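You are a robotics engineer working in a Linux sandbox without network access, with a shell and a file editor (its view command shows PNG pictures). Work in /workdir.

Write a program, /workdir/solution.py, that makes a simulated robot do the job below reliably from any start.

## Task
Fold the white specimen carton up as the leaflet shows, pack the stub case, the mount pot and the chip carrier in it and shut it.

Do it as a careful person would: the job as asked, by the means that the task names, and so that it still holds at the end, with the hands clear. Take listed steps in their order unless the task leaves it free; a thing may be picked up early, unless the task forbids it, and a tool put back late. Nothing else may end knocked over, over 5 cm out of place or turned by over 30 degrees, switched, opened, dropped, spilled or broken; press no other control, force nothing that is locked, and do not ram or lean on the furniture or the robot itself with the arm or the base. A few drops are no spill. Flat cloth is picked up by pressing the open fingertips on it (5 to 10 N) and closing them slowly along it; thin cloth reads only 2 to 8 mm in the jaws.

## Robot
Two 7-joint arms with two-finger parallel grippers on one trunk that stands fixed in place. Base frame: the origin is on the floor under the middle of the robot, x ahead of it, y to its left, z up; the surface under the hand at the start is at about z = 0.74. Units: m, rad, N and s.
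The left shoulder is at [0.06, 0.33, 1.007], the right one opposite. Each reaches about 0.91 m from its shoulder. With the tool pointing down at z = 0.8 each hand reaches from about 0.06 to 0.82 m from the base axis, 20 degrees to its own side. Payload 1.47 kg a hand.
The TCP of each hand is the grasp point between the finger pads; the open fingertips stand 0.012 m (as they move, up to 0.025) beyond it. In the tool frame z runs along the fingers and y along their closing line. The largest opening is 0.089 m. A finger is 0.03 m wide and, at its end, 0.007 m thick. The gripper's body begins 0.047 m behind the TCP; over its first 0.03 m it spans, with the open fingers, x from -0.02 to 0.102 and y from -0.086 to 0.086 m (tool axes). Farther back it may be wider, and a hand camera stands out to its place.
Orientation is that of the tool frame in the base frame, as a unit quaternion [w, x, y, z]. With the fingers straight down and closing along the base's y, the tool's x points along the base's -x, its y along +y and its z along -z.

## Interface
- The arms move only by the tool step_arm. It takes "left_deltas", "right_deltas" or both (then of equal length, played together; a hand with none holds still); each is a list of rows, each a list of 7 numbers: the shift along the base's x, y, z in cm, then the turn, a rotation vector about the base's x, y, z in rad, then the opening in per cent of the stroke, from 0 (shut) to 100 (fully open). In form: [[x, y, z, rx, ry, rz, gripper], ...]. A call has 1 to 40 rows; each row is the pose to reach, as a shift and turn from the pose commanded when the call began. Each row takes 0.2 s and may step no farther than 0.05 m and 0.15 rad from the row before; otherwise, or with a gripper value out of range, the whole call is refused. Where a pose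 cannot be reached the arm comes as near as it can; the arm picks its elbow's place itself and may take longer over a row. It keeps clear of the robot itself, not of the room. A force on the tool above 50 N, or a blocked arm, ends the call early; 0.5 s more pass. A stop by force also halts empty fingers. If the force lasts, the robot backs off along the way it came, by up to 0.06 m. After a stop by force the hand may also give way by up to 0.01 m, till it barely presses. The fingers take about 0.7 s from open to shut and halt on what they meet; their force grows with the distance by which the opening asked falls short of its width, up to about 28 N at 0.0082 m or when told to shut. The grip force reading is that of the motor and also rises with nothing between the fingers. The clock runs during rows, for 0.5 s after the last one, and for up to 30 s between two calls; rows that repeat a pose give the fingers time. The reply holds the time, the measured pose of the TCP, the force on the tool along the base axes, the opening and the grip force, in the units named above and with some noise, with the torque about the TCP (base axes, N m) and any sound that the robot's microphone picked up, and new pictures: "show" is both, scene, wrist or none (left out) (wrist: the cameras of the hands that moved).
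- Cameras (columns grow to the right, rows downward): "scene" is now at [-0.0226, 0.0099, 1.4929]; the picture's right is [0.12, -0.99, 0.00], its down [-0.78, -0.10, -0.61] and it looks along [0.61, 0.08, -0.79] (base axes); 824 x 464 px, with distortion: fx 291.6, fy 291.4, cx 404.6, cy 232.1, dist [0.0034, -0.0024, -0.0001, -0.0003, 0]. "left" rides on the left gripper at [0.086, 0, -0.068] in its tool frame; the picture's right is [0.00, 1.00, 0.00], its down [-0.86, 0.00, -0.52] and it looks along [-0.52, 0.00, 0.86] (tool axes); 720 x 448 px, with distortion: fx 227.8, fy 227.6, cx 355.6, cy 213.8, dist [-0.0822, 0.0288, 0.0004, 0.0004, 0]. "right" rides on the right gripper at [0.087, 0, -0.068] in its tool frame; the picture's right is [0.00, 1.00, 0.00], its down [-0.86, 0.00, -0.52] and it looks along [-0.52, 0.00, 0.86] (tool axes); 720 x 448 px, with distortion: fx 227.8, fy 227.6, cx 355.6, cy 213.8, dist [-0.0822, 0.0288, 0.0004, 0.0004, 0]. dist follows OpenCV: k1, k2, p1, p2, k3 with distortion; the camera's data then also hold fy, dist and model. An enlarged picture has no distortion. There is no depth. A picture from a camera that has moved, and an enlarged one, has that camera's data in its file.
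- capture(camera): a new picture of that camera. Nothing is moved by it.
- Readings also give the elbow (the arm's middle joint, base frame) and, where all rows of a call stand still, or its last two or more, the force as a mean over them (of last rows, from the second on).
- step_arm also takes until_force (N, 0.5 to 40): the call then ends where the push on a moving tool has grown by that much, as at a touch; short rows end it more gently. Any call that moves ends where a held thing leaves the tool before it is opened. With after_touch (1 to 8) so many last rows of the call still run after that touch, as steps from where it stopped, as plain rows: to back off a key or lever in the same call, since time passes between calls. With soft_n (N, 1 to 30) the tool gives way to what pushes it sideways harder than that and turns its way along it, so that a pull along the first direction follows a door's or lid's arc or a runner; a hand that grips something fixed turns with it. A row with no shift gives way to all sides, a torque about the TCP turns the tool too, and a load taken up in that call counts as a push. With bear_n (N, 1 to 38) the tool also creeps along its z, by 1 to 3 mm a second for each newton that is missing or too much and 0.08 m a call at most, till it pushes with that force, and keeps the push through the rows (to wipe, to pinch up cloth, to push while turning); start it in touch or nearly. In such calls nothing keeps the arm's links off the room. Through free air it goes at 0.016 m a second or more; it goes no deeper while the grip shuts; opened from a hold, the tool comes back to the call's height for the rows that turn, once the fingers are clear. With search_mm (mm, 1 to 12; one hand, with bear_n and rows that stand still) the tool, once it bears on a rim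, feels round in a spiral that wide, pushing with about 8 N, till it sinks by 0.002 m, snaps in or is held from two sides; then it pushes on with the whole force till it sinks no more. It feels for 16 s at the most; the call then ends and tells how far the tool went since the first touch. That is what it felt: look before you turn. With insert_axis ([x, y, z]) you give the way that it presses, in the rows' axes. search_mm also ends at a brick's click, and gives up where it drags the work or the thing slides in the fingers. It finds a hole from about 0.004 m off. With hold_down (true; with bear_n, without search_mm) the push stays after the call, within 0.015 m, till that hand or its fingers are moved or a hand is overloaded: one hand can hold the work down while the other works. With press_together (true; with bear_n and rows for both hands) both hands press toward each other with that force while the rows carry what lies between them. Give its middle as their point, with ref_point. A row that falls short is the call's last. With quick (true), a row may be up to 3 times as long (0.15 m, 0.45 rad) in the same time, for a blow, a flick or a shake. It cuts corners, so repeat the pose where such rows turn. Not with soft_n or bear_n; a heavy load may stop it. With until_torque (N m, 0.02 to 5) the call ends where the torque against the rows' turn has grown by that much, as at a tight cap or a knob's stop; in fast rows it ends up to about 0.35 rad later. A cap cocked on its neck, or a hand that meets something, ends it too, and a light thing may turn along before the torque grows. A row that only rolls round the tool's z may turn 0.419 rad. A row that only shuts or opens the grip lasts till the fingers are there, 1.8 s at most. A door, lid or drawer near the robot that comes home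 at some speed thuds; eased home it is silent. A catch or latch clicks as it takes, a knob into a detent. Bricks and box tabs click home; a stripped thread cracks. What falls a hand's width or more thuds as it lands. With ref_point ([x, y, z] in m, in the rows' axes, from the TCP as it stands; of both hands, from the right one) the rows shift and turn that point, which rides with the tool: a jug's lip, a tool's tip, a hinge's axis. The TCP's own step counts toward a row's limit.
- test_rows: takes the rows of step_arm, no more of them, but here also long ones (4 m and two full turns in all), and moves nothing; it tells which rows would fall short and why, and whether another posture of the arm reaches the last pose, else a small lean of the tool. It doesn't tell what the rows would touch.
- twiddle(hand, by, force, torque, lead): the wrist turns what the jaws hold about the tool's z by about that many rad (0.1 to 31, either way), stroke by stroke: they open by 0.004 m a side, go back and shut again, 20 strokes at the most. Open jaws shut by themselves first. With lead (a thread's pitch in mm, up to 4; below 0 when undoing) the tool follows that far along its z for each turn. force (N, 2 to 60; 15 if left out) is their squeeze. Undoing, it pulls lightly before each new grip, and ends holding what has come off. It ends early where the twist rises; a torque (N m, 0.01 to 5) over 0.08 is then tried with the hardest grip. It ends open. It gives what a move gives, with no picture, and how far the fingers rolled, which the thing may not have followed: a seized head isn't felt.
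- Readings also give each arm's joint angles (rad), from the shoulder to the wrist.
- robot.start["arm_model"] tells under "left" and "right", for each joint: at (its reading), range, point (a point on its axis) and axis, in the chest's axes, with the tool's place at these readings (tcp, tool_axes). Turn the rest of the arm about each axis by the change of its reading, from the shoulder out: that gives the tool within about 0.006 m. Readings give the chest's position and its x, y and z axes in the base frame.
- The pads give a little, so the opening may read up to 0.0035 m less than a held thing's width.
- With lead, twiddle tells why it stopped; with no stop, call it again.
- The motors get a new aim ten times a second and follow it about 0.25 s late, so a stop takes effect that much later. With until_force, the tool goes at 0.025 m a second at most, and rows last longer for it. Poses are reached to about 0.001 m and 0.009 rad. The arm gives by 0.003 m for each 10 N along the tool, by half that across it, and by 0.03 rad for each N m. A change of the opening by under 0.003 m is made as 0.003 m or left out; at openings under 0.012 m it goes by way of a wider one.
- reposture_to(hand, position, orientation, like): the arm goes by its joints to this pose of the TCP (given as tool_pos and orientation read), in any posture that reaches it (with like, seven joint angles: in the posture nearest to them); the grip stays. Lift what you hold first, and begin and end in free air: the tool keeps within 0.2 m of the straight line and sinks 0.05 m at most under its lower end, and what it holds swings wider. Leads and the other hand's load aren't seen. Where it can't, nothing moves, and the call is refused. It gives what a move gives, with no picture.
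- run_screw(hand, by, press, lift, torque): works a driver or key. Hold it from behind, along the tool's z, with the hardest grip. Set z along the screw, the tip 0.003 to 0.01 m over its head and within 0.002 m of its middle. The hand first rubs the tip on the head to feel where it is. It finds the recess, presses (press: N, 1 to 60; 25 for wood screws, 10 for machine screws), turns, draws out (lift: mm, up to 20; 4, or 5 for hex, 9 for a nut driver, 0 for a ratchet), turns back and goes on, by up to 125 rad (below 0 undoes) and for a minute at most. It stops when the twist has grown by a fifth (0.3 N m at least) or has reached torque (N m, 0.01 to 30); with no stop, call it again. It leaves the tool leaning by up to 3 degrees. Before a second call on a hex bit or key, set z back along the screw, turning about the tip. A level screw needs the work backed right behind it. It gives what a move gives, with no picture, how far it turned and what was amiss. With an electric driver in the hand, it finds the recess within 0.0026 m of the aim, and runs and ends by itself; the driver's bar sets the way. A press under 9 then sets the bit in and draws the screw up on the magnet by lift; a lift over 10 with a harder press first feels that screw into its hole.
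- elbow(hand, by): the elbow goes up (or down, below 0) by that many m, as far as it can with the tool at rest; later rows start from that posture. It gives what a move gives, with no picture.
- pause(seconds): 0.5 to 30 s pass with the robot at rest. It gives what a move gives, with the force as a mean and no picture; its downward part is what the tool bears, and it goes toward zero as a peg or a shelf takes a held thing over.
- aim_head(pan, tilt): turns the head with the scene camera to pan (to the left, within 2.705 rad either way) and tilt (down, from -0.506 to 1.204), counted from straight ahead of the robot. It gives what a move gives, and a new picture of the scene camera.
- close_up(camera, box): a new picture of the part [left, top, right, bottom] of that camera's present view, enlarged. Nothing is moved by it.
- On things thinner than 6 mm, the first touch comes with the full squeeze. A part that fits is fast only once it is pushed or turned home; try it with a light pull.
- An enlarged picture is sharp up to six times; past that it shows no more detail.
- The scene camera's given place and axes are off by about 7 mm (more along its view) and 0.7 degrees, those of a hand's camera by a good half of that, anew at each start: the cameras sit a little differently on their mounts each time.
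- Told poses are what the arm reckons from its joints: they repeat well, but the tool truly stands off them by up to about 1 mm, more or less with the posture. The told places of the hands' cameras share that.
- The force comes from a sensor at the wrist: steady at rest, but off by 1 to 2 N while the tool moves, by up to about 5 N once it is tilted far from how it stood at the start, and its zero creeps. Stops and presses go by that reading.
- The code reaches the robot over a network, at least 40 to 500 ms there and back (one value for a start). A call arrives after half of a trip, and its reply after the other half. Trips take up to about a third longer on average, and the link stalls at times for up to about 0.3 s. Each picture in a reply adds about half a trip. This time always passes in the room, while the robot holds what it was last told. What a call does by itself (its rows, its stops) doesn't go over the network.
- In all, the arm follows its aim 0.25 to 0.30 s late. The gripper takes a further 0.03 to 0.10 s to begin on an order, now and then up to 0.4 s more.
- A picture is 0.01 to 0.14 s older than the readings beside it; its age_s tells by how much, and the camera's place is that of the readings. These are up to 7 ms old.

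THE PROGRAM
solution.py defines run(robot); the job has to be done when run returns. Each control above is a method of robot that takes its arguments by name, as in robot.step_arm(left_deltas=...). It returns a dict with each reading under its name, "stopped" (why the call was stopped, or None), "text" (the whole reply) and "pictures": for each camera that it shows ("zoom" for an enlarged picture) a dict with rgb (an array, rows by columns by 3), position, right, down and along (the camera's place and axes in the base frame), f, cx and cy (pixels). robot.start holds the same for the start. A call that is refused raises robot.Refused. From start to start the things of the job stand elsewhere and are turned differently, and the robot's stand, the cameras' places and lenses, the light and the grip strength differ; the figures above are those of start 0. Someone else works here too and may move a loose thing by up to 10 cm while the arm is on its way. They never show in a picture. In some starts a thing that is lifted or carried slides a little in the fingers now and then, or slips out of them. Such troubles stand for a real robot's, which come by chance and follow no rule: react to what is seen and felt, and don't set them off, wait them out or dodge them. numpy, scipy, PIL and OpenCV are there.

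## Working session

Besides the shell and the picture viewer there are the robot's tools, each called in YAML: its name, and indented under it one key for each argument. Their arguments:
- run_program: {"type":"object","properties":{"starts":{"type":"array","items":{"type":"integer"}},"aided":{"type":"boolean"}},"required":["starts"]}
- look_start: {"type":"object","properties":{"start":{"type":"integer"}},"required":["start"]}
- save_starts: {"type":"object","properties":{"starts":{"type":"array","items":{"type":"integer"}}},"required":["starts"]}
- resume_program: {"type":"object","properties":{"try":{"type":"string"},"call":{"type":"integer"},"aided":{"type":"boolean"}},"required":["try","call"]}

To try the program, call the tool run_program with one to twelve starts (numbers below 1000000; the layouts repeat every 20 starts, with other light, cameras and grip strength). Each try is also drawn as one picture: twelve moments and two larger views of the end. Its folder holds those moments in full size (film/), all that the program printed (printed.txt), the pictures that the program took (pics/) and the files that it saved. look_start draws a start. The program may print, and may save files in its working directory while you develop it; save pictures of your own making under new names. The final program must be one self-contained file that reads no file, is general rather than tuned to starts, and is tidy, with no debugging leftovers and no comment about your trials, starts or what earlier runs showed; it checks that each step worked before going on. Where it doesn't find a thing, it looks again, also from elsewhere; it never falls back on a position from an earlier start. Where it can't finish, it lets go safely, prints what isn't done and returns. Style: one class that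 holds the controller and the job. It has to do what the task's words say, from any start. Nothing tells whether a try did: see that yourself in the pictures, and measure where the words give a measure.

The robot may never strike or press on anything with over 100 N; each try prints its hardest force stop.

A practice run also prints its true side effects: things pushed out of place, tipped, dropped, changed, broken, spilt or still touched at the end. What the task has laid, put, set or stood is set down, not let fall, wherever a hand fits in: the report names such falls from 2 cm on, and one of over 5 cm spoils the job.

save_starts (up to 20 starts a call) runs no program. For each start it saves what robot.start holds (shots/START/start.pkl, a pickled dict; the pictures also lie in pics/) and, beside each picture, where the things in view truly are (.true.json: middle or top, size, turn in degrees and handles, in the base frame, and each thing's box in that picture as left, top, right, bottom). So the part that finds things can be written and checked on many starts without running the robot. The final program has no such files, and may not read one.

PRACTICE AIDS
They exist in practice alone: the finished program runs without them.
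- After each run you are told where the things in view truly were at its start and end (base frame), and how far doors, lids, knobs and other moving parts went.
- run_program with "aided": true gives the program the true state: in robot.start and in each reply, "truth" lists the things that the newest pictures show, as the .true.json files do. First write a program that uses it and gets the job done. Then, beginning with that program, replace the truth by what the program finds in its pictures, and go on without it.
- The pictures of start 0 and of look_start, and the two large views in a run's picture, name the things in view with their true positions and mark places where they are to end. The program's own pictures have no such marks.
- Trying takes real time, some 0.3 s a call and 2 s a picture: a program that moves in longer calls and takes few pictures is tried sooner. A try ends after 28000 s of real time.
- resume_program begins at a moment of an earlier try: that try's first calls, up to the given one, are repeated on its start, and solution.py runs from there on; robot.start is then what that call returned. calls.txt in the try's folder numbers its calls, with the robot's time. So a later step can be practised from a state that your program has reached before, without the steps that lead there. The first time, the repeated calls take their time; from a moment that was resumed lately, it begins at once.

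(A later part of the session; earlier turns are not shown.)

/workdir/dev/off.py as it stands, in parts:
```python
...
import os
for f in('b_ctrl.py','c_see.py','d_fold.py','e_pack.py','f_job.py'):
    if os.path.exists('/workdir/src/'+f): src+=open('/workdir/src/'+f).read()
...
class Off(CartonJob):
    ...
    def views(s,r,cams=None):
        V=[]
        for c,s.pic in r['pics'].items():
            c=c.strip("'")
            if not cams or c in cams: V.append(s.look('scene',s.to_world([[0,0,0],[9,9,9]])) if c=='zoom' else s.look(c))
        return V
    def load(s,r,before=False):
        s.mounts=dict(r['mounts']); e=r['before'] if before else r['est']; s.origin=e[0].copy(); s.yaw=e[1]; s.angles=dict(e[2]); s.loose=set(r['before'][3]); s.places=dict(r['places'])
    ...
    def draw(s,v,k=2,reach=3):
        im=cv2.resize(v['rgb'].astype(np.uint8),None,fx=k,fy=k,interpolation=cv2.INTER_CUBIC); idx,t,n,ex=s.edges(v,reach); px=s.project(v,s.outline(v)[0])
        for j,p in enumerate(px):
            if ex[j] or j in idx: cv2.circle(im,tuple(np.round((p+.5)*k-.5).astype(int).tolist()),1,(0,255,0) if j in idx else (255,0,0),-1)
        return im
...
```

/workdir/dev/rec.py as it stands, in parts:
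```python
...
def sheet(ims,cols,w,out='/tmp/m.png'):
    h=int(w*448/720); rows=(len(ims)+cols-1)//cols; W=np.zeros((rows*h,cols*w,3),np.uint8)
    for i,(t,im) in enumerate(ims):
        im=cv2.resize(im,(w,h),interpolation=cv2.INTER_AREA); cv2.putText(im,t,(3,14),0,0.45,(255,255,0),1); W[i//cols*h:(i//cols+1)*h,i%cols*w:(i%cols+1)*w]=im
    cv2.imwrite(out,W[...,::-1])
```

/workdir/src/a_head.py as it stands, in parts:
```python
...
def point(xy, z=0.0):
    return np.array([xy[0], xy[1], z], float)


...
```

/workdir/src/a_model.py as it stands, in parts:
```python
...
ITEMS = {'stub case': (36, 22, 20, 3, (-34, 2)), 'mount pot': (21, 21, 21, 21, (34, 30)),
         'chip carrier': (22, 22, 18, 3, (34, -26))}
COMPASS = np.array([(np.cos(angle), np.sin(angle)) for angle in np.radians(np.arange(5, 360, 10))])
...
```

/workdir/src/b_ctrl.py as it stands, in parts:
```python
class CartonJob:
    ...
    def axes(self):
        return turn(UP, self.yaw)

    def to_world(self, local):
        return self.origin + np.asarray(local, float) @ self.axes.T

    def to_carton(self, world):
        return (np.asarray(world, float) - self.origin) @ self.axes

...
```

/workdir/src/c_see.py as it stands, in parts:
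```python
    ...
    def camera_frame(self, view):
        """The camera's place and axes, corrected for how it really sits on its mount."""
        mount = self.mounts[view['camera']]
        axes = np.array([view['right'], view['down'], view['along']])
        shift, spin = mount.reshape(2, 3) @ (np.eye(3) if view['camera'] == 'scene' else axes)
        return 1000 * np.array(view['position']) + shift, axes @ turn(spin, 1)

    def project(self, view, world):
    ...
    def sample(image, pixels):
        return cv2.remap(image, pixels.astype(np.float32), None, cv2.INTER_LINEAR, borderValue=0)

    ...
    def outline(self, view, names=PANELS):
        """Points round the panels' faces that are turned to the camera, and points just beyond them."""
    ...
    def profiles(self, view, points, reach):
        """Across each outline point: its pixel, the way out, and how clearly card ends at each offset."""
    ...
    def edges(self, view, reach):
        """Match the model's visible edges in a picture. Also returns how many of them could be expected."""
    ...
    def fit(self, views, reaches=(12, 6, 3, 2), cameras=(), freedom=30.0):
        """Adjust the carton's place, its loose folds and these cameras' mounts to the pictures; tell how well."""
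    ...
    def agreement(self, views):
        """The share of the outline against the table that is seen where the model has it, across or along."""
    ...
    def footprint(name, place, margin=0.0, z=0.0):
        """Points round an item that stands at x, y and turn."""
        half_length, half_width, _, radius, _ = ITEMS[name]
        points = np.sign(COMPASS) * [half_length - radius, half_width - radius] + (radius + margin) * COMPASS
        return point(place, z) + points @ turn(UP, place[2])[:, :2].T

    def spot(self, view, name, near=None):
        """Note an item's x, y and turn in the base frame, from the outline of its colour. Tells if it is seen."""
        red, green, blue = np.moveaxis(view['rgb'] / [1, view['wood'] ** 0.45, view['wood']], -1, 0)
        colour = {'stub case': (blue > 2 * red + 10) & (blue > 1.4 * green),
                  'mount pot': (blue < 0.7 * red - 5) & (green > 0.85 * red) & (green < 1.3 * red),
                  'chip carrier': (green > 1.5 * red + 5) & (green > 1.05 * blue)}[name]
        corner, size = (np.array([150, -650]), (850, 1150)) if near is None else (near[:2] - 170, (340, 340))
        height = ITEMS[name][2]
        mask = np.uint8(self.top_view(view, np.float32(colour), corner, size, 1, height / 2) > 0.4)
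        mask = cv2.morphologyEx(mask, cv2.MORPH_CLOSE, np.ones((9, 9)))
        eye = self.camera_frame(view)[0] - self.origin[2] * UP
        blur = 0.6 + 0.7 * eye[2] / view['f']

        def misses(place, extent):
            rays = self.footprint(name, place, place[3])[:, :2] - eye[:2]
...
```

View /tmp/m.png

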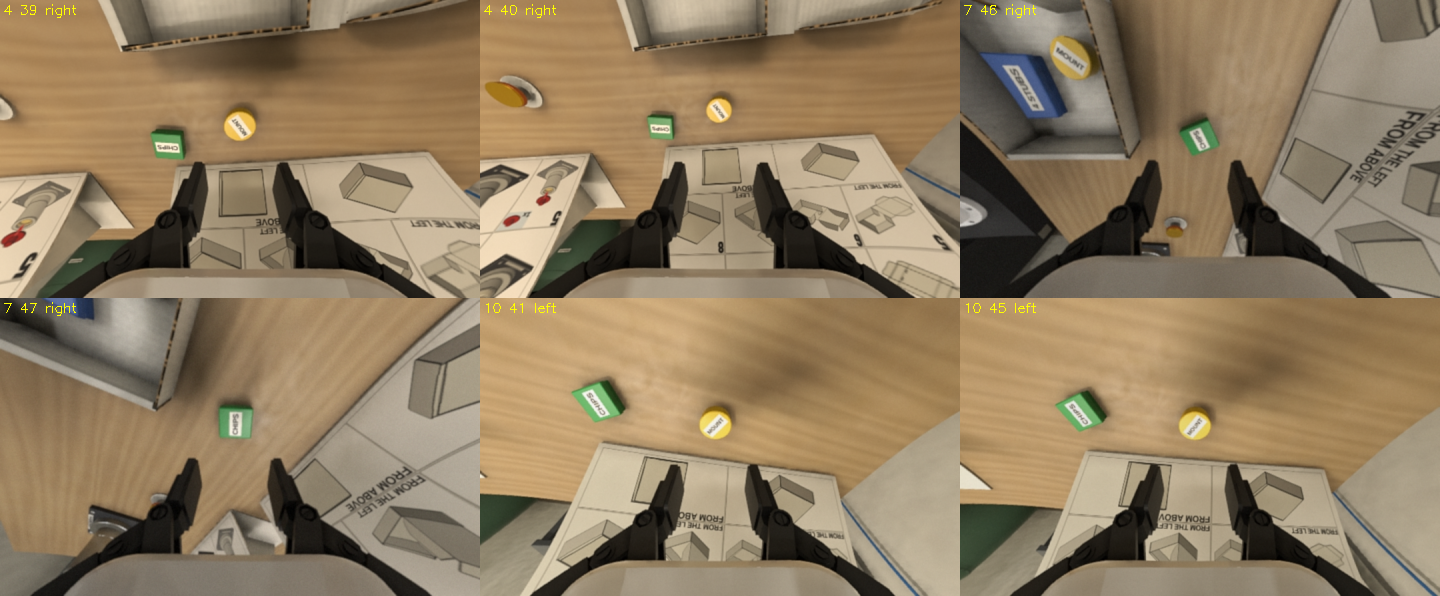

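```bash
cd /workdir/dev; cat > t10.py <<'E'
from off import *
from multiprocessing import Pool
def one(f):
    r=pickle.load(open(f,'rb'))
    if r['tag']!='spot': return []
    r=load(f); s=Off(); s.load(r); out=[]
    for v in s.views(r):
        if v['camera']=='scene' and 'zoom' in r['pics'] and v['f']<300: continue
        for n in ITEMS:
            if n not in r['fresh']: continue
            T=r['truth'][n]; pl=np.r_[1000*np.array(T['centre'][:2]),T['yaw']]; z=1000*T['centre'][2]+ITEMS[n][2]/2
            px=s.project(v,s.footprint(n,pl,-3,z)); c=s.sample(v['rgb'],px[None])[0]
            if (c.sum(1)==0).any(): continue
            c=np.median(c,0); w=c/[1,v['wood']**.45,v['wood']]
            out.append((n,f[14:-4],v['camera'],v['wood'],*c,w[1]/w[0],w[2]/w[0],np.linalg.norm(px.mean(0)-[v['cx'],v['cy']])))
    return out
with Pool(2) as p: R=sum(p.map(one,sorted(glob.glob('/workdir/runs/05[45]_*/rec*.pkl'))),[])
pickle.dump(R,open('/tmp/col.pkl','wb'))
for n,key in(('mount pot',lambda x:-x[8]),('chip carrier',lambda x:x[7]),('stub case',lambda x:x[8])):
    L=sorted([x for x in R if x[0]==n and x[-1]<200],key=key); print(n,len(L))
    for x in L[:14]+L[len(L)//2:][:1]+L[-2:]: print('  %s %s wood%.2f rgb %.0f %.0f %.0f  g/r %.2f b/r %.2f'%x[1:9])
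E
python3 t10.py
```

```text
mount pot 113
  054_start8/rec065 scene wood0.57 rgb 219 205 161  g/r 1.20 b/r 1.28
  054_start8/rec065 scene wood0.59 rgb 223 202 144  g/r 1.15 b/r 1.10
  054_start9/rec057 scene wood0.56 rgb 185 169 103  g/r 1.18 b/r 0.99
  054_start8/rec061 scene wood0.59 rgb 219 194 120  g/r 1.12 b/r 0.93
  055_start7/rec050 scene wood0.58 rgb 204 177 108  g/r 1.10 b/r 0.90
  054_start8/rec036 left wood0.59 rgb 238 220 122  g/r 1.17 b/r 0.87
  054_start9/rec053 scene wood0.56 rgb 195 168 88  g/r 1.12 b/r 0.80
  054_start8/rec044 left wood0.59 rgb 253 234 120  g/r 1.17 b/r 0.80
  055_start4/rec052 scene wood0.56 rgb 198 166 88  g/r 1.08 b/r 0.78
  055_start4/rec047 scene wood0.56 rgb 198 167 88  g/r 1.09 b/r 0.78
  055_start4/rec042 scene wood0.57 rgb 198 166 88  g/r 1.08 b/r 0.78
  055_start4/rec003 scene wood0.57 rgb 199 166 88  g/r 1.08 b/r 0.78
  055_start4/rec055 right wood0.50 rgb 244 198 95  g/r 1.10 b/r 0.77
  055_start10/rec045 left wood0.52 rgb 229 206 92  g/r 1.21 b/r 0.77
  055_start7/rec042 left wood0.52 rgb 184 147 50  g/r 1.08 b/r 0.53
  054_start14/rec042 left wood0.62 rgb 185 160 35  g/r 1.07 b/r 0.30
  054_start9/rec041 left wood0.56 rgb 188 154 32  g/r 1.06 b/r 0.30
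chip carrier 109
  054_start9/rec044 left wood0.58 rgb 32 29 23  g/r 1.15 b/r 1.23
  055_start0/rec039 right wood0.54 rgb 77 77 51  g/r 1.33 b/r 1.24
  054_start3/rec003 scene wood0.60 rgb 103 126 78  g/r 1.53 b/r 1.25
  054_start8/rec040 scene wood0.59 rgb 111 137 87  g/r 1.55 b/r 1.32
  054_start8/rec003 scene wood0.59 rgb 111 137 86  g/r 1.56 b/r 1.31
  055_start10/rec003 scene wood0.60 rgb 113 141 85  g/r 1.57 b/r 1.25
  055_start10/rec047 scene wood0.59 rgb 113 141 85  g/r 1.57 b/r 1.26
  055_start7/rec050 scene wood0.58 rgb 103 128 82  g/r 1.57 b/r 1.36
  054_start14/rec003 scene wood0.69 rgb 86 114 76  g/r 1.58 b/r 1.28
  055_start2/rec004 scene wood0.52 rgb 114 134 83  g/r 1.58 b/r 1.39
  055_start10/rec043 scene wood0.59 rgb 112 140 84  g/r 1.58 b/r 1.26
  055_start7/rec003 scene wood0.59 rgb 106 133 85  g/r 1.58 b/r 1.34
  055_start10/rec051 scene wood0.59 rgb 113 141 85  g/r 1.58 b/r 1.26
  055_start1/rec003 scene wood0.60 rgb 91 114 71  g/r 1.59 b/r 1.31
  055_start10/rec041 left wood0.52 rgb 118 178 104  g/r 2.02 b/r 1.69
  054_start14/rec047 right wood0.62 rgb 46 108 57  g/r 2.91 b/r 1.99
  054_start12/rec050 left wood0.58 rgb 50 115 62  g/r 2.92 b/r 2.11
stub case 105
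  055_start0/rec039 right wood0.54 rgb 47 40 31  g/r 1.11 b/r 1.21
  055_start4/rec052 scene wood0.56 rgb 128 132 142  g/r 1.33 b/r 1.97
  055_start4/rec047 scene wood0.56 rgb 128 132 142  g/r 1.33 b/r 1.97
  055_start4/rec042 scene wood0.57 rgb 127 131 142  g/r 1.33 b/r 1.97
  055_start10/rec047 scene wood0.59 rgb 138 148 163  g/r 1.35 b/r 1.99
  055_start10/rec051 scene wood0.59 rgb 138 148 164  g/r 1.35 b/r 1.99
  055_start10/rec043 scene wood0.59 rgb 138 148 164  g/r 1.35 b/r 2.00
  054_start14/rec003 scene wood0.69 rgb 79 89 110  g/r 1.32 b/r 2.01
  055_start4/rec052 scene wood0.55 rgb 124 128 141  g/r 1.35 b/r 2.05
  055_start4/rec042 scene wood0.55 rgb 120 124 136  g/r 1.35 b/r 2.05
  054_start8/rec065 scene wood0.59 rgb 118 129 142  g/r 1.39 b/r 2.06
  055_start4/rec047 scene wood0.55 rgb 122 127 140  g/r 1.35 b/r 2.06
  055_start1/rec003 scene wood0.60 rgb 84 87 103  g/r 1.32 b/r 2.06
  054_start8/rec065 scene wood0.57 rgb 111 124 131  g/r 1.44 b/r 2.07
  054_start8/rec044 left wood0.59 rgb 84 114 164  g/r 1.72 b/r 3.30
  055_start6/rec035 left wood0.52 rgb 58 86 141  g/r 2.00 b/r 4.68
  055_start1/rec035 left wood0.58 rgb 47 75 130  g/r 2.06 b/r 4.84
```

```bash
cd /workdir/dev; cat > t11.py <<'E'
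from off import *
from multiprocessing import Pool
def one(f):
    r=pickle.load(open(f,'rb'))
    if r['tag']!='spot': return []
    r=load(f); s=Off(); s.load(r); out=[]
    for v in s.views(r):
        if v['camera']=='scene' and v['f']<300: continue
        for n in ITEMS:
            if n not in r['fresh']: continue
            T=r['truth'][n]; pl=np.r_[1000*np.array(T['centre'][:2]),T['yaw']]
            eye=s.camera_frame(v)[0]; px=s.project(v,point(pl,760))
            if v['camera']!='scene' and np.linalg.norm(px-[355,180])>130: continue
            inside=np.abs(s.to_carton(point(pl))[:2]).max()<80
            ok=s.spot(v,n,None if v['camera']=='scene' else pl); m=180 if n[0]=='s' else 90
            e=np.r_[s.places[n][:2]-pl[:2],0 if n[0]=='m' else (s.places[n][2]-pl[2]+m/2)%m-m/2] if ok else None
            out.append((n,v['camera']=='scene',inside,f[14:-4],e,min([d[1] for d in s.debug],default=-1)))
    return out
with Pool(2) as p: R=sum(p.map(one,sorted(glob.glob('/workdir/runs/%s_*/rec*.pkl'%(sys.argv[1] if sys.argv[1:] else '05[45]')))),[])
for key in sorted({x[:3] for x in R}):
    L=[x for x in R if x[:3]==key]; E=np.array([x[4] for x in L if x[4] is not None]).reshape(-1,3)
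    print(key,len(L),'rms',np.sqrt((E**2).mean(0)).round(1),'max',np.abs(E).max(0,initial=0).round(1),'fit %.1f'%np.median([x[5] for x in L]),'miss',[(x[3][2:].replace('start','').replace('rec0',''),round(float(x[5]),1)) for x in L if x[4] is None])
E
python3 t11.py; cd ../src; python3 - <<'E'
s=open('c_see.py').read()
a=s.index("        colour = {'stub case'"); b=s.index("        corner, size = (np.array([150")
s=s[:a]+'''        tint = 2.7 * green - 1.7 * red - blue  # zero for wood and for white, so a gloss does not hide it
        colour = {'stub case': (blue > 2 * red + 10) & (blue > 1.4 * green),
                  'mount pot': (tint > 0.22 * red + 8) & (blue < red) & (green < 1.35 * red),
                  'chip carrier': (tint > 0.5 * red + 8) & (green > 1.42 * red + 5) & (blue < 1.3 * green)}[name]
'''+s[b:]
open('c_see.py','w').write(s)
E
cd ../dev; python3 t11.py
```

```text
('chip carrier', False, np.False_) 50 rms [0.9 1.1 1. ] max [1.9 2.6 3.4] fit 0.8 miss [('5_0/39', -1.0), ('5_1/43', 5.8), ('5_6/39', 3.3), ('5_7/47', 3.6), ('5_7/48', 4.0)]
('chip carrier', False, np.True_) 11 rms [0.5 2.8 0.5] max [1.  4.1 1.2] fit 0.9 miss []
('chip carrier', True, np.False_) 45 rms [1.7 1.2 4.8] max [ 4.   2.8 14.5] fit 0.9 miss []
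('chip carrier', True, np.True_) 6 rms [2.4 1.6 1.4] max [3.2 2.  2.2] fit 0.8 miss [('4_8/61', 6.8), ('4_8/65', 6.6)]
('mount pot', False, np.False_) 43 rms [3.3 3.9 0. ] max [17.3 20.5  0. ] fit 0.5 miss [('4_8/37', 2.3), ('4_8/44', 2.5), ('5_10/41', 3.5), ('5_10/45', -1.0), ('5_10/49', 2.5), ('5_10/53', 2.6), ('5_4/39', -1.0), ('5_4/40', -1.0), ('5_4/44', -1.0), ('5_4/45', -1.0), ('5_4/49', -1.0), ('5_4/50', -1.0), ('5_4/54', -1.0), ('5_4/55', -1.0)]
('mount pot', False, np.True_) 22 rms [0.7 2.8 0. ] max [1.4 5.1 0. ] fit 1.1 miss [('5_1/45', 3.2)]
('mount pot', True, np.False_) 41 rms [ 35.4 207.3   0. ] max [104.9 614.2   0. ] fit 0.6 miss [('5_4/03', -1.0), ('5_4/42', -1.0), ('5_4/47', -1.0), ('5_4/52', -1.0)]
('mount pot', True, np.True_) 10 rms [ 79.8 302.5   0. ] max [111.7 418.9   0. ] fit 2.4 miss [('4_8/61', 31.3), ('4_8/65', 31.4), ('4_9/53', -1.0), ('4_9/57', -1.0), ('5_7/50', -1.0)]
('stub case', False, np.False_) 29 rms [0.6 0.6 0.5] max [1.6 1.4 1.1] fit 0.8 miss []
('stub case', False, np.True_) 35 rms [2.3 2.5 0.9] max [3.9 4.7 2.4] fit 0.9 miss [('4_12/42', 2.9), ('4_12/52', 5.0), ('5_0/42', 2.9)]
('stub case', True, np.False_) 29 rms [1.6 0.9 1.4] max [3.3 1.8 3.3] fit 0.9 miss []
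('stub case', True, np.True_) 22 rms [2.5 1.5 1. ] max [6.1 2.9 3.3] fit 0.9 miss []
('chip carrier', False, np.False_) 50 rms [1.  1.1 1. ] max [1.7 2.6 2.8] fit 0.8 miss [('5_0/39', -1.0), ('5_1/43', 5.8), ('5_6/39', 3.1)]
('chip carrier', False, np.True_) 11 rms [0.6 3.  0.5] max [1.1 4.3 1.2] fit 0.9 miss []
('chip carrier', True, np.False_) 45 rms [1.9 1.2 2.3] max [4.3 3.  7.3] fit 0.8 miss []
('chip carrier', True, np.True_) 6 rms [2.8 1.9 2.7] max [3.4 2.3 5.7] fit 0.6 miss []
('mount pot', False, np.False_) 43 rms [2.8 3.2 0. ] max [17.5 19.9  0. ] fit 0.8 miss []
('mount pot', False, np.True_) 22 rms [0.6 2.5 0. ] max [1.4 5.3 0. ] fit 0.8 miss []
('mount pot', True, np.False_) 41 rms [ 7.5 75.7  0. ] max [ 46.3 484.8   0. ] fit 0.9 miss []
('mount pot', True, np.True_) 10 rms [ 50.8 207.8   0. ] max [101.7 419.1   0. ] fit 1.5 miss [('4_8/65', 2.3), ('4_9/57', 3.7)]
('stub case', False, np.False_) 29 rms [0.6 0.6 0.5] max [1.6 1.4 1.1] fit 0.8 miss []
('stub case', False, np.True_) 35 rms [2.3 2.5 0.9] max [3.9 4.7 2.4] fit 0.9 miss [('4_12/42', 2.9), ('4_12/52', 5.0), ('5_0/42', 2.9)]
('stub case', True, np.False_) 29 rms [1.6 0.9 1.4] max [3.3 1.8 3.3] fit 0.9 miss []
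('stub case', True, np.True_) 22 rms [2.5 1.5 1. ] max [6.1 2.9 3.3] fit 0.9 miss []
```

```bash
cd /workdir/dev; cat >> t11.py <<'E'
for x in R:
    if x[4] is not None and np.abs(x[4][:2]).max()>6: print(x[0],x[1],x[2],x[3],x[4].round(),round(x[5],1))
E
python3 t11.py | tail -n +13; python3 - <<'E'
import json
for n in (0,4,10):
    for t in json.load(open('/workdir/shots/%d/pics/000_scene.true.json'%n))['things']:
        if 'carton' not in t['name']: print(n,{k:v for k,v in t.items() if k in('name','centre','size','top')})
E
```

```text
stub case True True 054_start12/rec047 [ 6. -1. -1.] 2.1
mount pot True False 054_start8/rec003 [ -46. -485.    0.] 2.7
mount pot True True 054_start8/rec061 [ 102. -412.    0.] 2.8
mount pot True True 054_start8/rec065 [ 101. -419.    0.] 2.5
mount pot False False 055_start1/rec040 [17. 20.  0.] 0.6
0 {'name': 'stub case', 'centre': [0.767, 0.145, 0.75], 'size': [0.072, 0.044, 0.02]}
0 {'name': 'mount pot', 'centre': [0.737, -0.027, 0.75], 'size': [0.042, 0.042, 0.021]}
0 {'name': 'chip carrier', 'centre': [0.727, -0.148, 0.749], 'size': [0.044, 0.044, 0.018]}
4 {'name': 'stub case', 'centre': [0.576, 0.205, 0.75], 'size': [0.072, 0.044, 0.02]}
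4 {'name': 'mount pot', 'centre': [0.594, -0.085, 0.75], 'size': [0.042, 0.042, 0.021]}
4 {'name': 'chip carrier', 'centre': [0.62, -0.192, 0.749], 'size': [0.044, 0.044, 0.018]}
10 {'name': 'stub case', 'centre': [0.66, -0.088, 0.75], 'size': [0.072, 0.044, 0.02]}
10 {'name': 'mount pot', 'centre': [0.738, 0.072, 0.75], 'size': [0.042, 0.042, 0.021]}
10 {'name': 'chip carrier', 'centre': [0.745, -0.081, 0.749], 'size': [0.044, 0.044, 0.018]}
10 {'name': 'new target', 'centre': [0.64, -0.37, 0.759], 'size': [0.038, 0.038, 0.014]}
```

```bash
cd /workdir/dev; grep -A4 -B2 "spot r40" ../runs/055_start1/log.txt | cut -c1-90; cat > t12.py <<'E'
from off import *
from multiprocessing import Pool
def one(f):
    r=pickle.load(open(f,'rb'))
    if r['tag']!='spot': return []
    r=load(f); s=Off(); s.load(r); out=[]
    for (k,_),v in zip(r['pics'].items(),s.views(r)):
        if k.startswith('scene'): continue
        for n in (*ITEMS,'new target'):
            if n not in r['fresh']: continue
            T=r['truth'][n]; c=1000*np.array(T['centre']); c[2]+=500*T['size'][2]
            if k!='zoom' and np.linalg.norm(s.project(v,c)-[355,180])>(130 if n in ITEMS else 330): continue
            px=s.project(v,c+9*np.c_[COMPASS,0*COMPASS[:,0]]); red=s.sample(v['red'],px[None])[0]; card=s.sample(v['card'],px[None])[0]
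            if red.min()==0: continue
            out.append((n,k=='zoom',np.percentile(card/(red+8),75),f[14:-4]))
    return out
with Pool(2) as p: R=sum(p.map(one,sorted(glob.glob('/workdir/runs/05[45]_*/rec*.pkl'))),[])
for key in sorted({x[:2] for x in R}):
    L=sorted(x[2:] for x in R if x[:2]==key); print(key,len(L),[(round(float(a),2),b[2:]) for a,b in L[:3]+L[-2:]])
E
python3 t12.py
```

```text
  spot r39 moun [-0.8, -0.4, 0.0] tilt 0
seen [ 0.00e+00  1.00e+00 -1.22e+03] c330 t567 L[-130,453,180] F[0,0,1] w52 R[190,66,109] 
  spot r40 moun [17.3, 20.5, 0.0] tilt 0
seen [ -13.  -16. 1190.] c332 t569 L[-130,453,180] F[0,0,0] w52 R[189,68,55] F[0,0,0] w53 
  spot r41 moun [-0.6, -0.2, 0.0] tilt 0
seen [  -43.   -51. -2450.] c334 t571 L[-129,453,180] F[0,0,0] w52 R[177,51,110] F[0,0,0] 
  spot r42 moun [-0.4, 0.0, 0.0] tilt 0
('chip carrier', False) 62 [(0.58, '5_start0/rec039'), (1.09, '5_start1/rec043'), (1.13, '4_start14/rec049'), (1.54, '5_start0/rec047'), (1.55, '5_start0/rec046')]
('chip carrier', True) 29 [(1.1, '4_start14/rec003'), (1.11, '4_start9/rec003'), (1.11, '5_start1/rec003'), (1.43, '5_start10/rec047'), (1.44, '5_start10/rec051')]
('mount pot', False) 65 [(0.03, '5_start1/rec040'), (0.9, '4_start12/rec040'), (0.98, '4_start3/rec049'), (1.58, '5_start10/rec041'), (1.58, '5_start10/rec045')]
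('mount pot', True) 29 [(0.92, '5_start2/rec004'), (0.97, '4_start14/rec003'), (0.98, '5_start5/rec003'), (1.33, '5_start10/rec047'), (1.34, '5_start10/rec051')]
('new target', False) 12 [(0.0, '4_start14/rec046'), (0.0, '4_start14/rec047'), (0.0, '5_start0/rec046'), (0.59, '5_start7/rec053'), (0.62, '5_start7/rec047')]
('stub case', False) 64 [(1.17, '4_start12/rec052'), (1.49, '4_start8/rec057'), (1.55, '5_start0/rec042'), (2.59, '4_start12/rec034'), (2.64, '4_start14/rec036')]
('stub case', True) 29 [(1.62, '5_start10/rec043'), (1.63, '5_start10/rec051'), (1.63, '5_start10/rec047'), (2.62, '5_start4/rec052'), (2.64, '5_start4/rec042')]
```

```bash
cd /workdir; for f in runs/05[45]*/log.txt; do awk -v f=$f '/^#/{t=$0} /fit r/{q=substr($3,2)+0; if (q<0.62) print substr(f,6,11), t, $0}' $f; done | cut -c1-110; cat dev/t8.py; grep -h "angle r.. flap" runs/055*/log.txt | tr '\n' ' '; grep -l "flap 58" runs/055*/log.txt
```

```text
054_start0/ # fold the far side c42   fit r16 q0.59 [0.2, -1.2, -0.1] fs-81
054_start12 # shut the lid c389   fit r53 q0.56 [-0.3, 0.9, -0.2] 
054_start14 # pack the stub case c309   fit r38 q0.56 [0.4, 1.4, 0.0] 
054_start14 # shut the lid c375   fit r50 q0.50 [0.0, 1.0, 0.2] 
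054_start14 # shut the lid c375   fit r52 q0.25 [-6.2, -3.3, -86.0] lid-42 lf-15
054_start14 # shut the lid c375   fit r53 q0.21 [-4.9, 12.7, -85.8] lid-46 lf-14
054_start14 # shut the lid c375   fit r54 q0.30 [-6.7, 9.1, -88.3] lid-47 lf-14
054_start14 # shut the lid c375   fit r55 q0.26 [-5.5, 9.6, -86.8] lid-48 lf-14
054_start14 # shut the lid c375   fit r56 q0.27 [-4.9, 9.7, -85.8] lid-50 lf-15
054_start14 # shut the lid c375   fit r57 q0.31 [-6.6, 6.4, -88.3] lid-51 lf-14
054_start3/ # shut the lid c375   fit r51 q0.60 [0.3, -0.3, 0.1] iw+6
054_start8/ # shut the lid c410   fit r58 q0.55 [0.4, 2.0, 0.0] 
054_start8/ # shut the lid c410   fit r62 q0.55 [2.1, 2.4, 0.9] lf+8
054_start8/ # shut the lid c410   fit r66 q0.58 [1.8, 1.3, 1.0] lf+10
054_start8/ # shut the lid c410   fit r67 q0.58 [1.3, 1.7, 0.7] fbe-7
054_start9/ # shut the lid c375   fit r50 q0.52 [-0.9, 0.4, -0.2] 
054_start9/ # shut the lid c375   fit r51 q0.55 [-0.4, -0.4, -0.1] 
054_start9/ # shut the lid c375   fit r54 q0.51 [-2.5, 2.2, -0.1] lf+10
054_start9/ # shut the lid c375   fit r58 q0.44 [-1.2, 1.9, 0.1] lf+8
055_start0/ # pack the stub case c299   fit r36 q0.59 [0.6, 1.3, -0.1] 
055_start0/ # shut the lid c369   fit r50 q0.45 [0.2, 0.7, 0.0] 
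055_start0/ # shut the lid c369   fit r51 q0.49 [0.4, 0.1, 0.1] 
055_start0/ # shut the lid c369   fit r52 q0.46 [0.1, -0.5, -0.0] 
055_start1/ # shut the lid c371   fit r51 q0.56 [-0.6, 1.3, -0.1] 
055_start1/ # shut the lid c371   fit r52 q0.53 [-0.1, 0.5, -0.0] 
055_start1/ # shut the lid c371   fit r53 q0.58 [-0.4, -0.5, -0.0] 
055_start2/ # find the blank and lay it out c0   fit r1 q0.45 [-9.8, -1.4, 0.0] 
055_start2/ # shut the lid c366   fit r50 q0.58 [0.8, 0.6, 0.1] 
055_start5/ # pack the chip carrier c343   fit r46 q0.45 [0.1, -0.1, 0.2] 
055_start5/ # shut the lid c364   fit r48 q0.60 [-0.3, 1.6, -0.1] 
055_start5/ # shut the lid c364   fit r49 q0.60 [-0.1, 1.4, 0.1] 
055_start5/ # shut the lid c364   fit r50 q0.58 [-0.1, 1.3, 0.0] 
055_start6/ # shut the lid c366   fit r48 q0.59 [0.6, -1.1, 0.2] 
055_start6/ # shut the lid c366   fit r49 q0.56 [0.7, -1.2, 0.2] 
055_start6/ # shut the lid c366   fit r50 q0.61 [0.9, -1.1, 0.3] 
055_start7/ # shut the lid c393   fit r56 q0.59 [-1.0, 1.2, -0.1] 
055_start7/ # shut the lid c393   fit r57 q0.55 [-0.9, 0.7, -0.1] 
055_start7/ # shut the lid c393   fit r58 q0.55 [-0.9, -0.3, -0.0] 
from off import *
rng=np.random.default_rng(1)
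G=[];B=[];S=[];n=0
for run in sys.argv[1:]:
  for f in sorted(glob.glob('/workdir/runs/%s/rec*.pkl'%run)):
    r=load(f)
    if r['tag']!='fit': continue
    s=Off(); V=s.views(r); s.load(r); e=s.origin.copy(),s.yaw; q=s.agreement(V)
    if len(V)>3 or len(V)==1 and 'scene' in r['pics']: S.append(round(q,2)); continue
    G.append((round(q,2),f[-15:-4],s.debug))
    for k in range(2):
        n+=1; s.load(r); a=rng.uniform(0,6.3) if k else rng.choice([1,-1])*np.pi/2+np.radians(s.yaw); d=rng.uniform(10,50 if k==0 else 100); s.origin[:2]+=d*np.array([np.cos(a),np.sin(a)]); q=s.fit(V,(24,12,6,3,2))
        off=np.linalg.norm(s.origin-e[0])
        if off>4: B.append((round(q,2),round(off),f[-15:-4],s.debug))
print('scene/cal',S); print('good worst'); [print(g) for g in sorted(G,key=lambda g:g[0])[:9]]
print(len(B),'of',n); [print(b) for b in sorted(B,key=lambda b:-b[0])[:8]]
  angle r32 flap 58 true 71.2   angle r32 flap 73 true 71.1   angle r34 flap 73 true 71.2   angle r33 flap 72 true 71.1   angle r32 flap 76 true 70.6   angle r32 flap 74 true 70.8   angle r32 flap 74 true 71.7   angle r34 flap 73 true 70.6 runs/055_start0/log.txt
```

```bash
cd /workdir/dev; cat > v.py <<'E'
from off import *
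ims=[]
for st,n in ((0,50),(5,46),(2,1)):
    r=load('/workdir/runs/055_start%d/rec%03d.pkl'%(st,n)); s=Off(); s.load(r); V=s.views(r)
    for v in V:
        s.agreement([v]); im=s.draw(v,2,8 if 0 else 3)
        if v['camera']=='scene':
            c=(s.project(v,s.to_world([0,60,0]))*2).astype(int); im=im[max(0,c[1]-160):c[1]+160,c[0]-257:c[0]+257]
        ims.append(('%d %d %s %s/%s'%(st,n,v['camera'],*s.debug),np.ascontiguousarray(im)))
sheet(ims,3,600)
E
python3 v.py; head -5 ../runs/055_start2/log.txt | cut -c1-100
```

```text
# find the blank and lay it out c0
  fit r1 q0.45 [-9.8, -1.4, 0.0] 
  fit r2 q0.63 [-10.9, 1.7, 0.3] 
table       c10 t18 L[-41,319,180] F[0,0,0] w89 R[0,1,3] F[1,-1,1] w0 | -11,2,0.1 t0 
  fit r3 q0.92 [0.6, -0.9, -0.0] 
```

View /tmp/m.png

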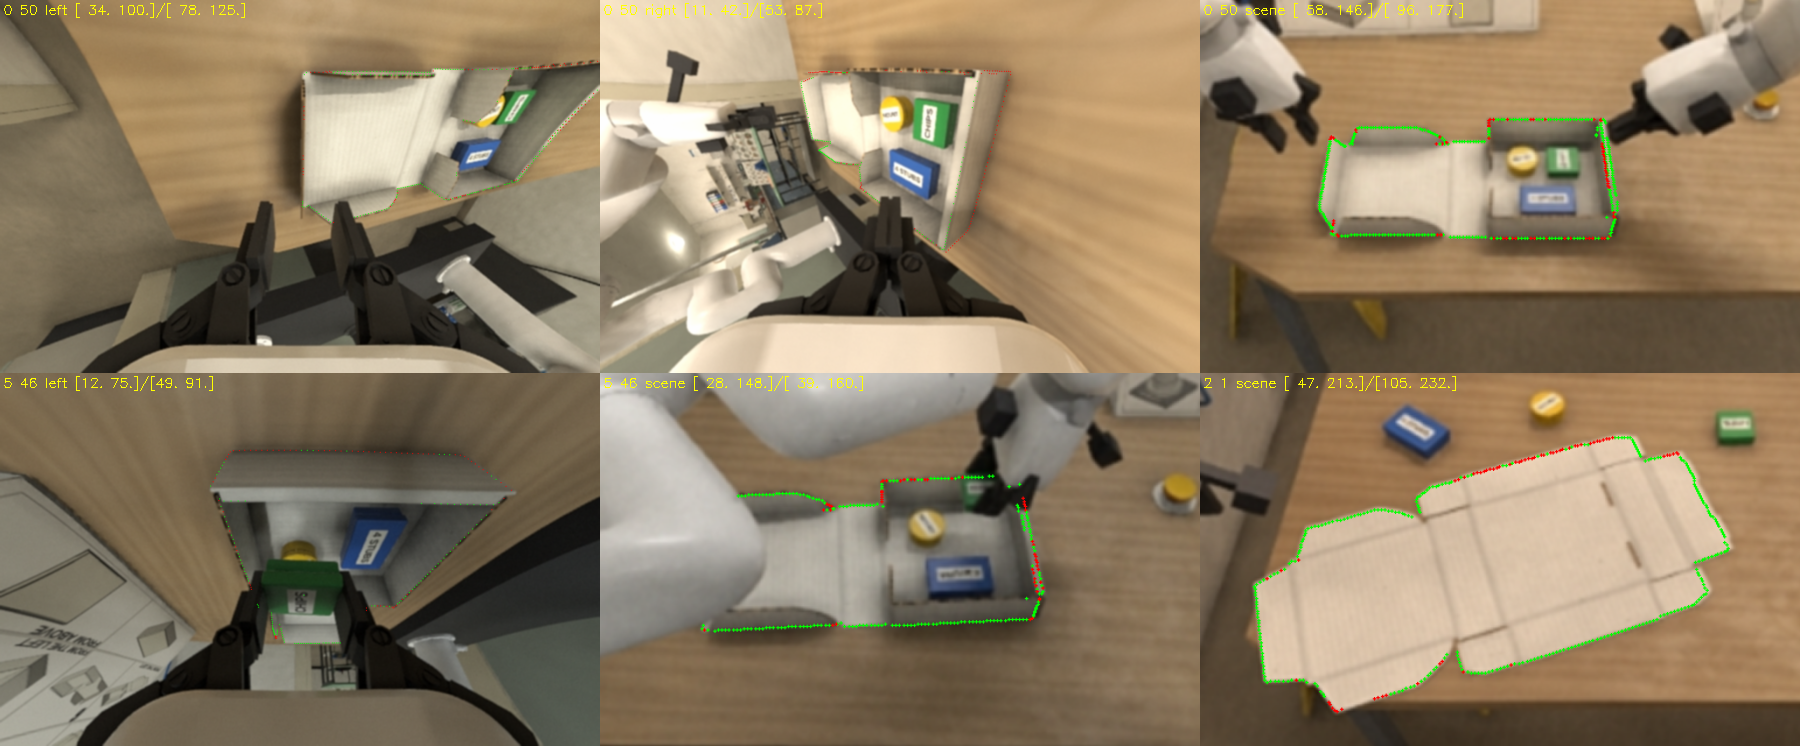

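```bash
cd /workdir/dev; cat > t8.py <<'E'
from off import *
from multiprocessing import Pool
def scores(s,V):
    F=np.zeros(2);W=np.zeros(2);M=np.zeros(2)
    for v in V:
        P=s.outline(v); idx,t,n,ex=s.edges(v,8); px,nn,_,_=s.profiles(v,P,0)
        err=np.abs(((px[idx]-t)*n).sum(1)); slack=np.maximum(1.5,3*v['f']/np.linalg.norm(P[0,idx]-s.camera_frame(v)[0],axis=1))
        ways=np.abs((P[1]-P[0])@s.axes[:,:2])>0.7; hit=np.zeros(len(px),bool); hit[idx[(err<slack)&ex[idx]]]=1
        bare=s.sample(v['table'],(px-3*nn)[None])[0]>0.5
        F+=ways[hit].sum(0); W+=ways[ex].sum(0); M+=ways[ex&~hit&bare].sum(0)
    return round((F/np.maximum(W,15)).min(),2),round((F/np.maximum(F+M,15)).min(),2)
def one(f):
    rng=np.random.default_rng(hash(f)%1000); r=pickle.load(open(f,'rb'))
    if r['tag']!='fit' or r['pose'] is None: return []
    r=load(f); s=Off(); V=s.views(r); s.load(r); e=s.origin.copy(),s.yaw; q=scores(s,V); name=f[16:-4].replace('start','').replace('rec0','')
    if len(V)>3: return []
    if abs(s.err(r['pose'])[2])>5: return [('wrong',*q,name)]
    if len(V)==1: return [('scene',*q,name)]
    out=[('good',*q,name)]
    for k in range(2):
        s.load(r); a=rng.uniform(0,6.3) if k else rng.choice([1,-1])*np.pi/2+np.radians(s.yaw); d=rng.uniform(10,50 if k==0 else 100); s.origin[:2]+=d*np.array([np.cos(a),np.sin(a)]); s.fit(V)
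        off=np.linalg.norm(s.origin-e[0])
        if off>4: out.append(('bad',*scores(s,V),name+' %d'%off))
    return out
fs=sorted(glob.glob('/workdir/runs/055_start[0157]/rec*.pkl')+glob.glob('/workdir/runs/054_start14/rec*.pkl')+glob.glob('/workdir/runs/054_start9/rec05*.pkl')+glob.glob('/workdir/runs/05[45]_*/rec001.pkl'))
with Pool(2) as p: R=sum(p.map(one,fs),[])
for kind in('good','scene','bad','wrong'):
    L=[x for x in R if x[0]==kind]; print(kind,len(L))
    for c in(1,2): print('   ',[(float(x[c]),x[3]) for x in sorted(L,key=lambda x:x[c]*(1 if kind in('good','scene') else -1))[:8]])
E
time python3 t8.py
```

```text
good 157
    [(0.44, '4_9/58'), (0.45, '5_0/50'), (0.45, '5_5/46'), (0.46, '5_0/52'), (0.49, '5_0/51'), (0.5, '4_14/50'), (0.51, '4_9/54'), (0.52, '4_9/50')]
    [(0.63, '4_9/58'), (0.72, '5_0/50'), (0.73, '4_9/54'), (0.75, '4_14/33'), (0.76, '5_0/51'), (0.77, '4_9/52'), (0.8, '5_5/50'), (0.81, '5_1/51')]
scene 20
    [(0.45, '5_2/01'), (0.77, '4_3/01'), (0.81, '4_9/01'), (0.83, '5_7/01'), (0.83, '5_7/01'), (0.88, '5_10/01'), (0.94, '5_1/01'), (0.94, '5_1/01')]
    [(1.0, '4_0/01'), (1.0, '4_12/01'), (1.0, '4_14/01'), (1.0, '4_14/01'), (1.0, '4_3/01'), (1.0, '4_8/01'), (1.0, '4_9/01'), (1.0, '5_0/01')]
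bad 208
    [(0.77, '4_14/35 19'), (0.73, '5_0/43 17'), (0.62, '5_5/41 7'), (0.58, '5_0/48 7'), (0.56, '4_14/17 12'), (0.56, '5_7/32 5'), (0.49, '5_5/36 7'), (0.45, '4_14/45 13')]
    [(0.99, '5_5/41 7'), (0.91, '5_7/32 5'), (0.87, '5_0/48 7'), (0.85, '4_14/35 19'), (0.79, '5_0/43 17'), (0.76, '4_14/45 13'), (0.72, '5_1/24 7'), (0.71, '4_14/17 12')]
wrong 6
    [(0.31, '4_14/57'), (0.3, '4_14/54'), (0.27, '4_14/56'), (0.26, '4_14/55'), (0.21, '4_14/53'), (0.18, '4_14/52')]
    [(0.5, '4_14/56'), (0.48, '4_14/53'), (0.42, '4_14/55'), (0.42, '4_14/57'), (0.39, '4_14/54'), (0.2, '4_14/52')]
real	0m37.014s
user	1m10.473s
sys	0m1.181s
```

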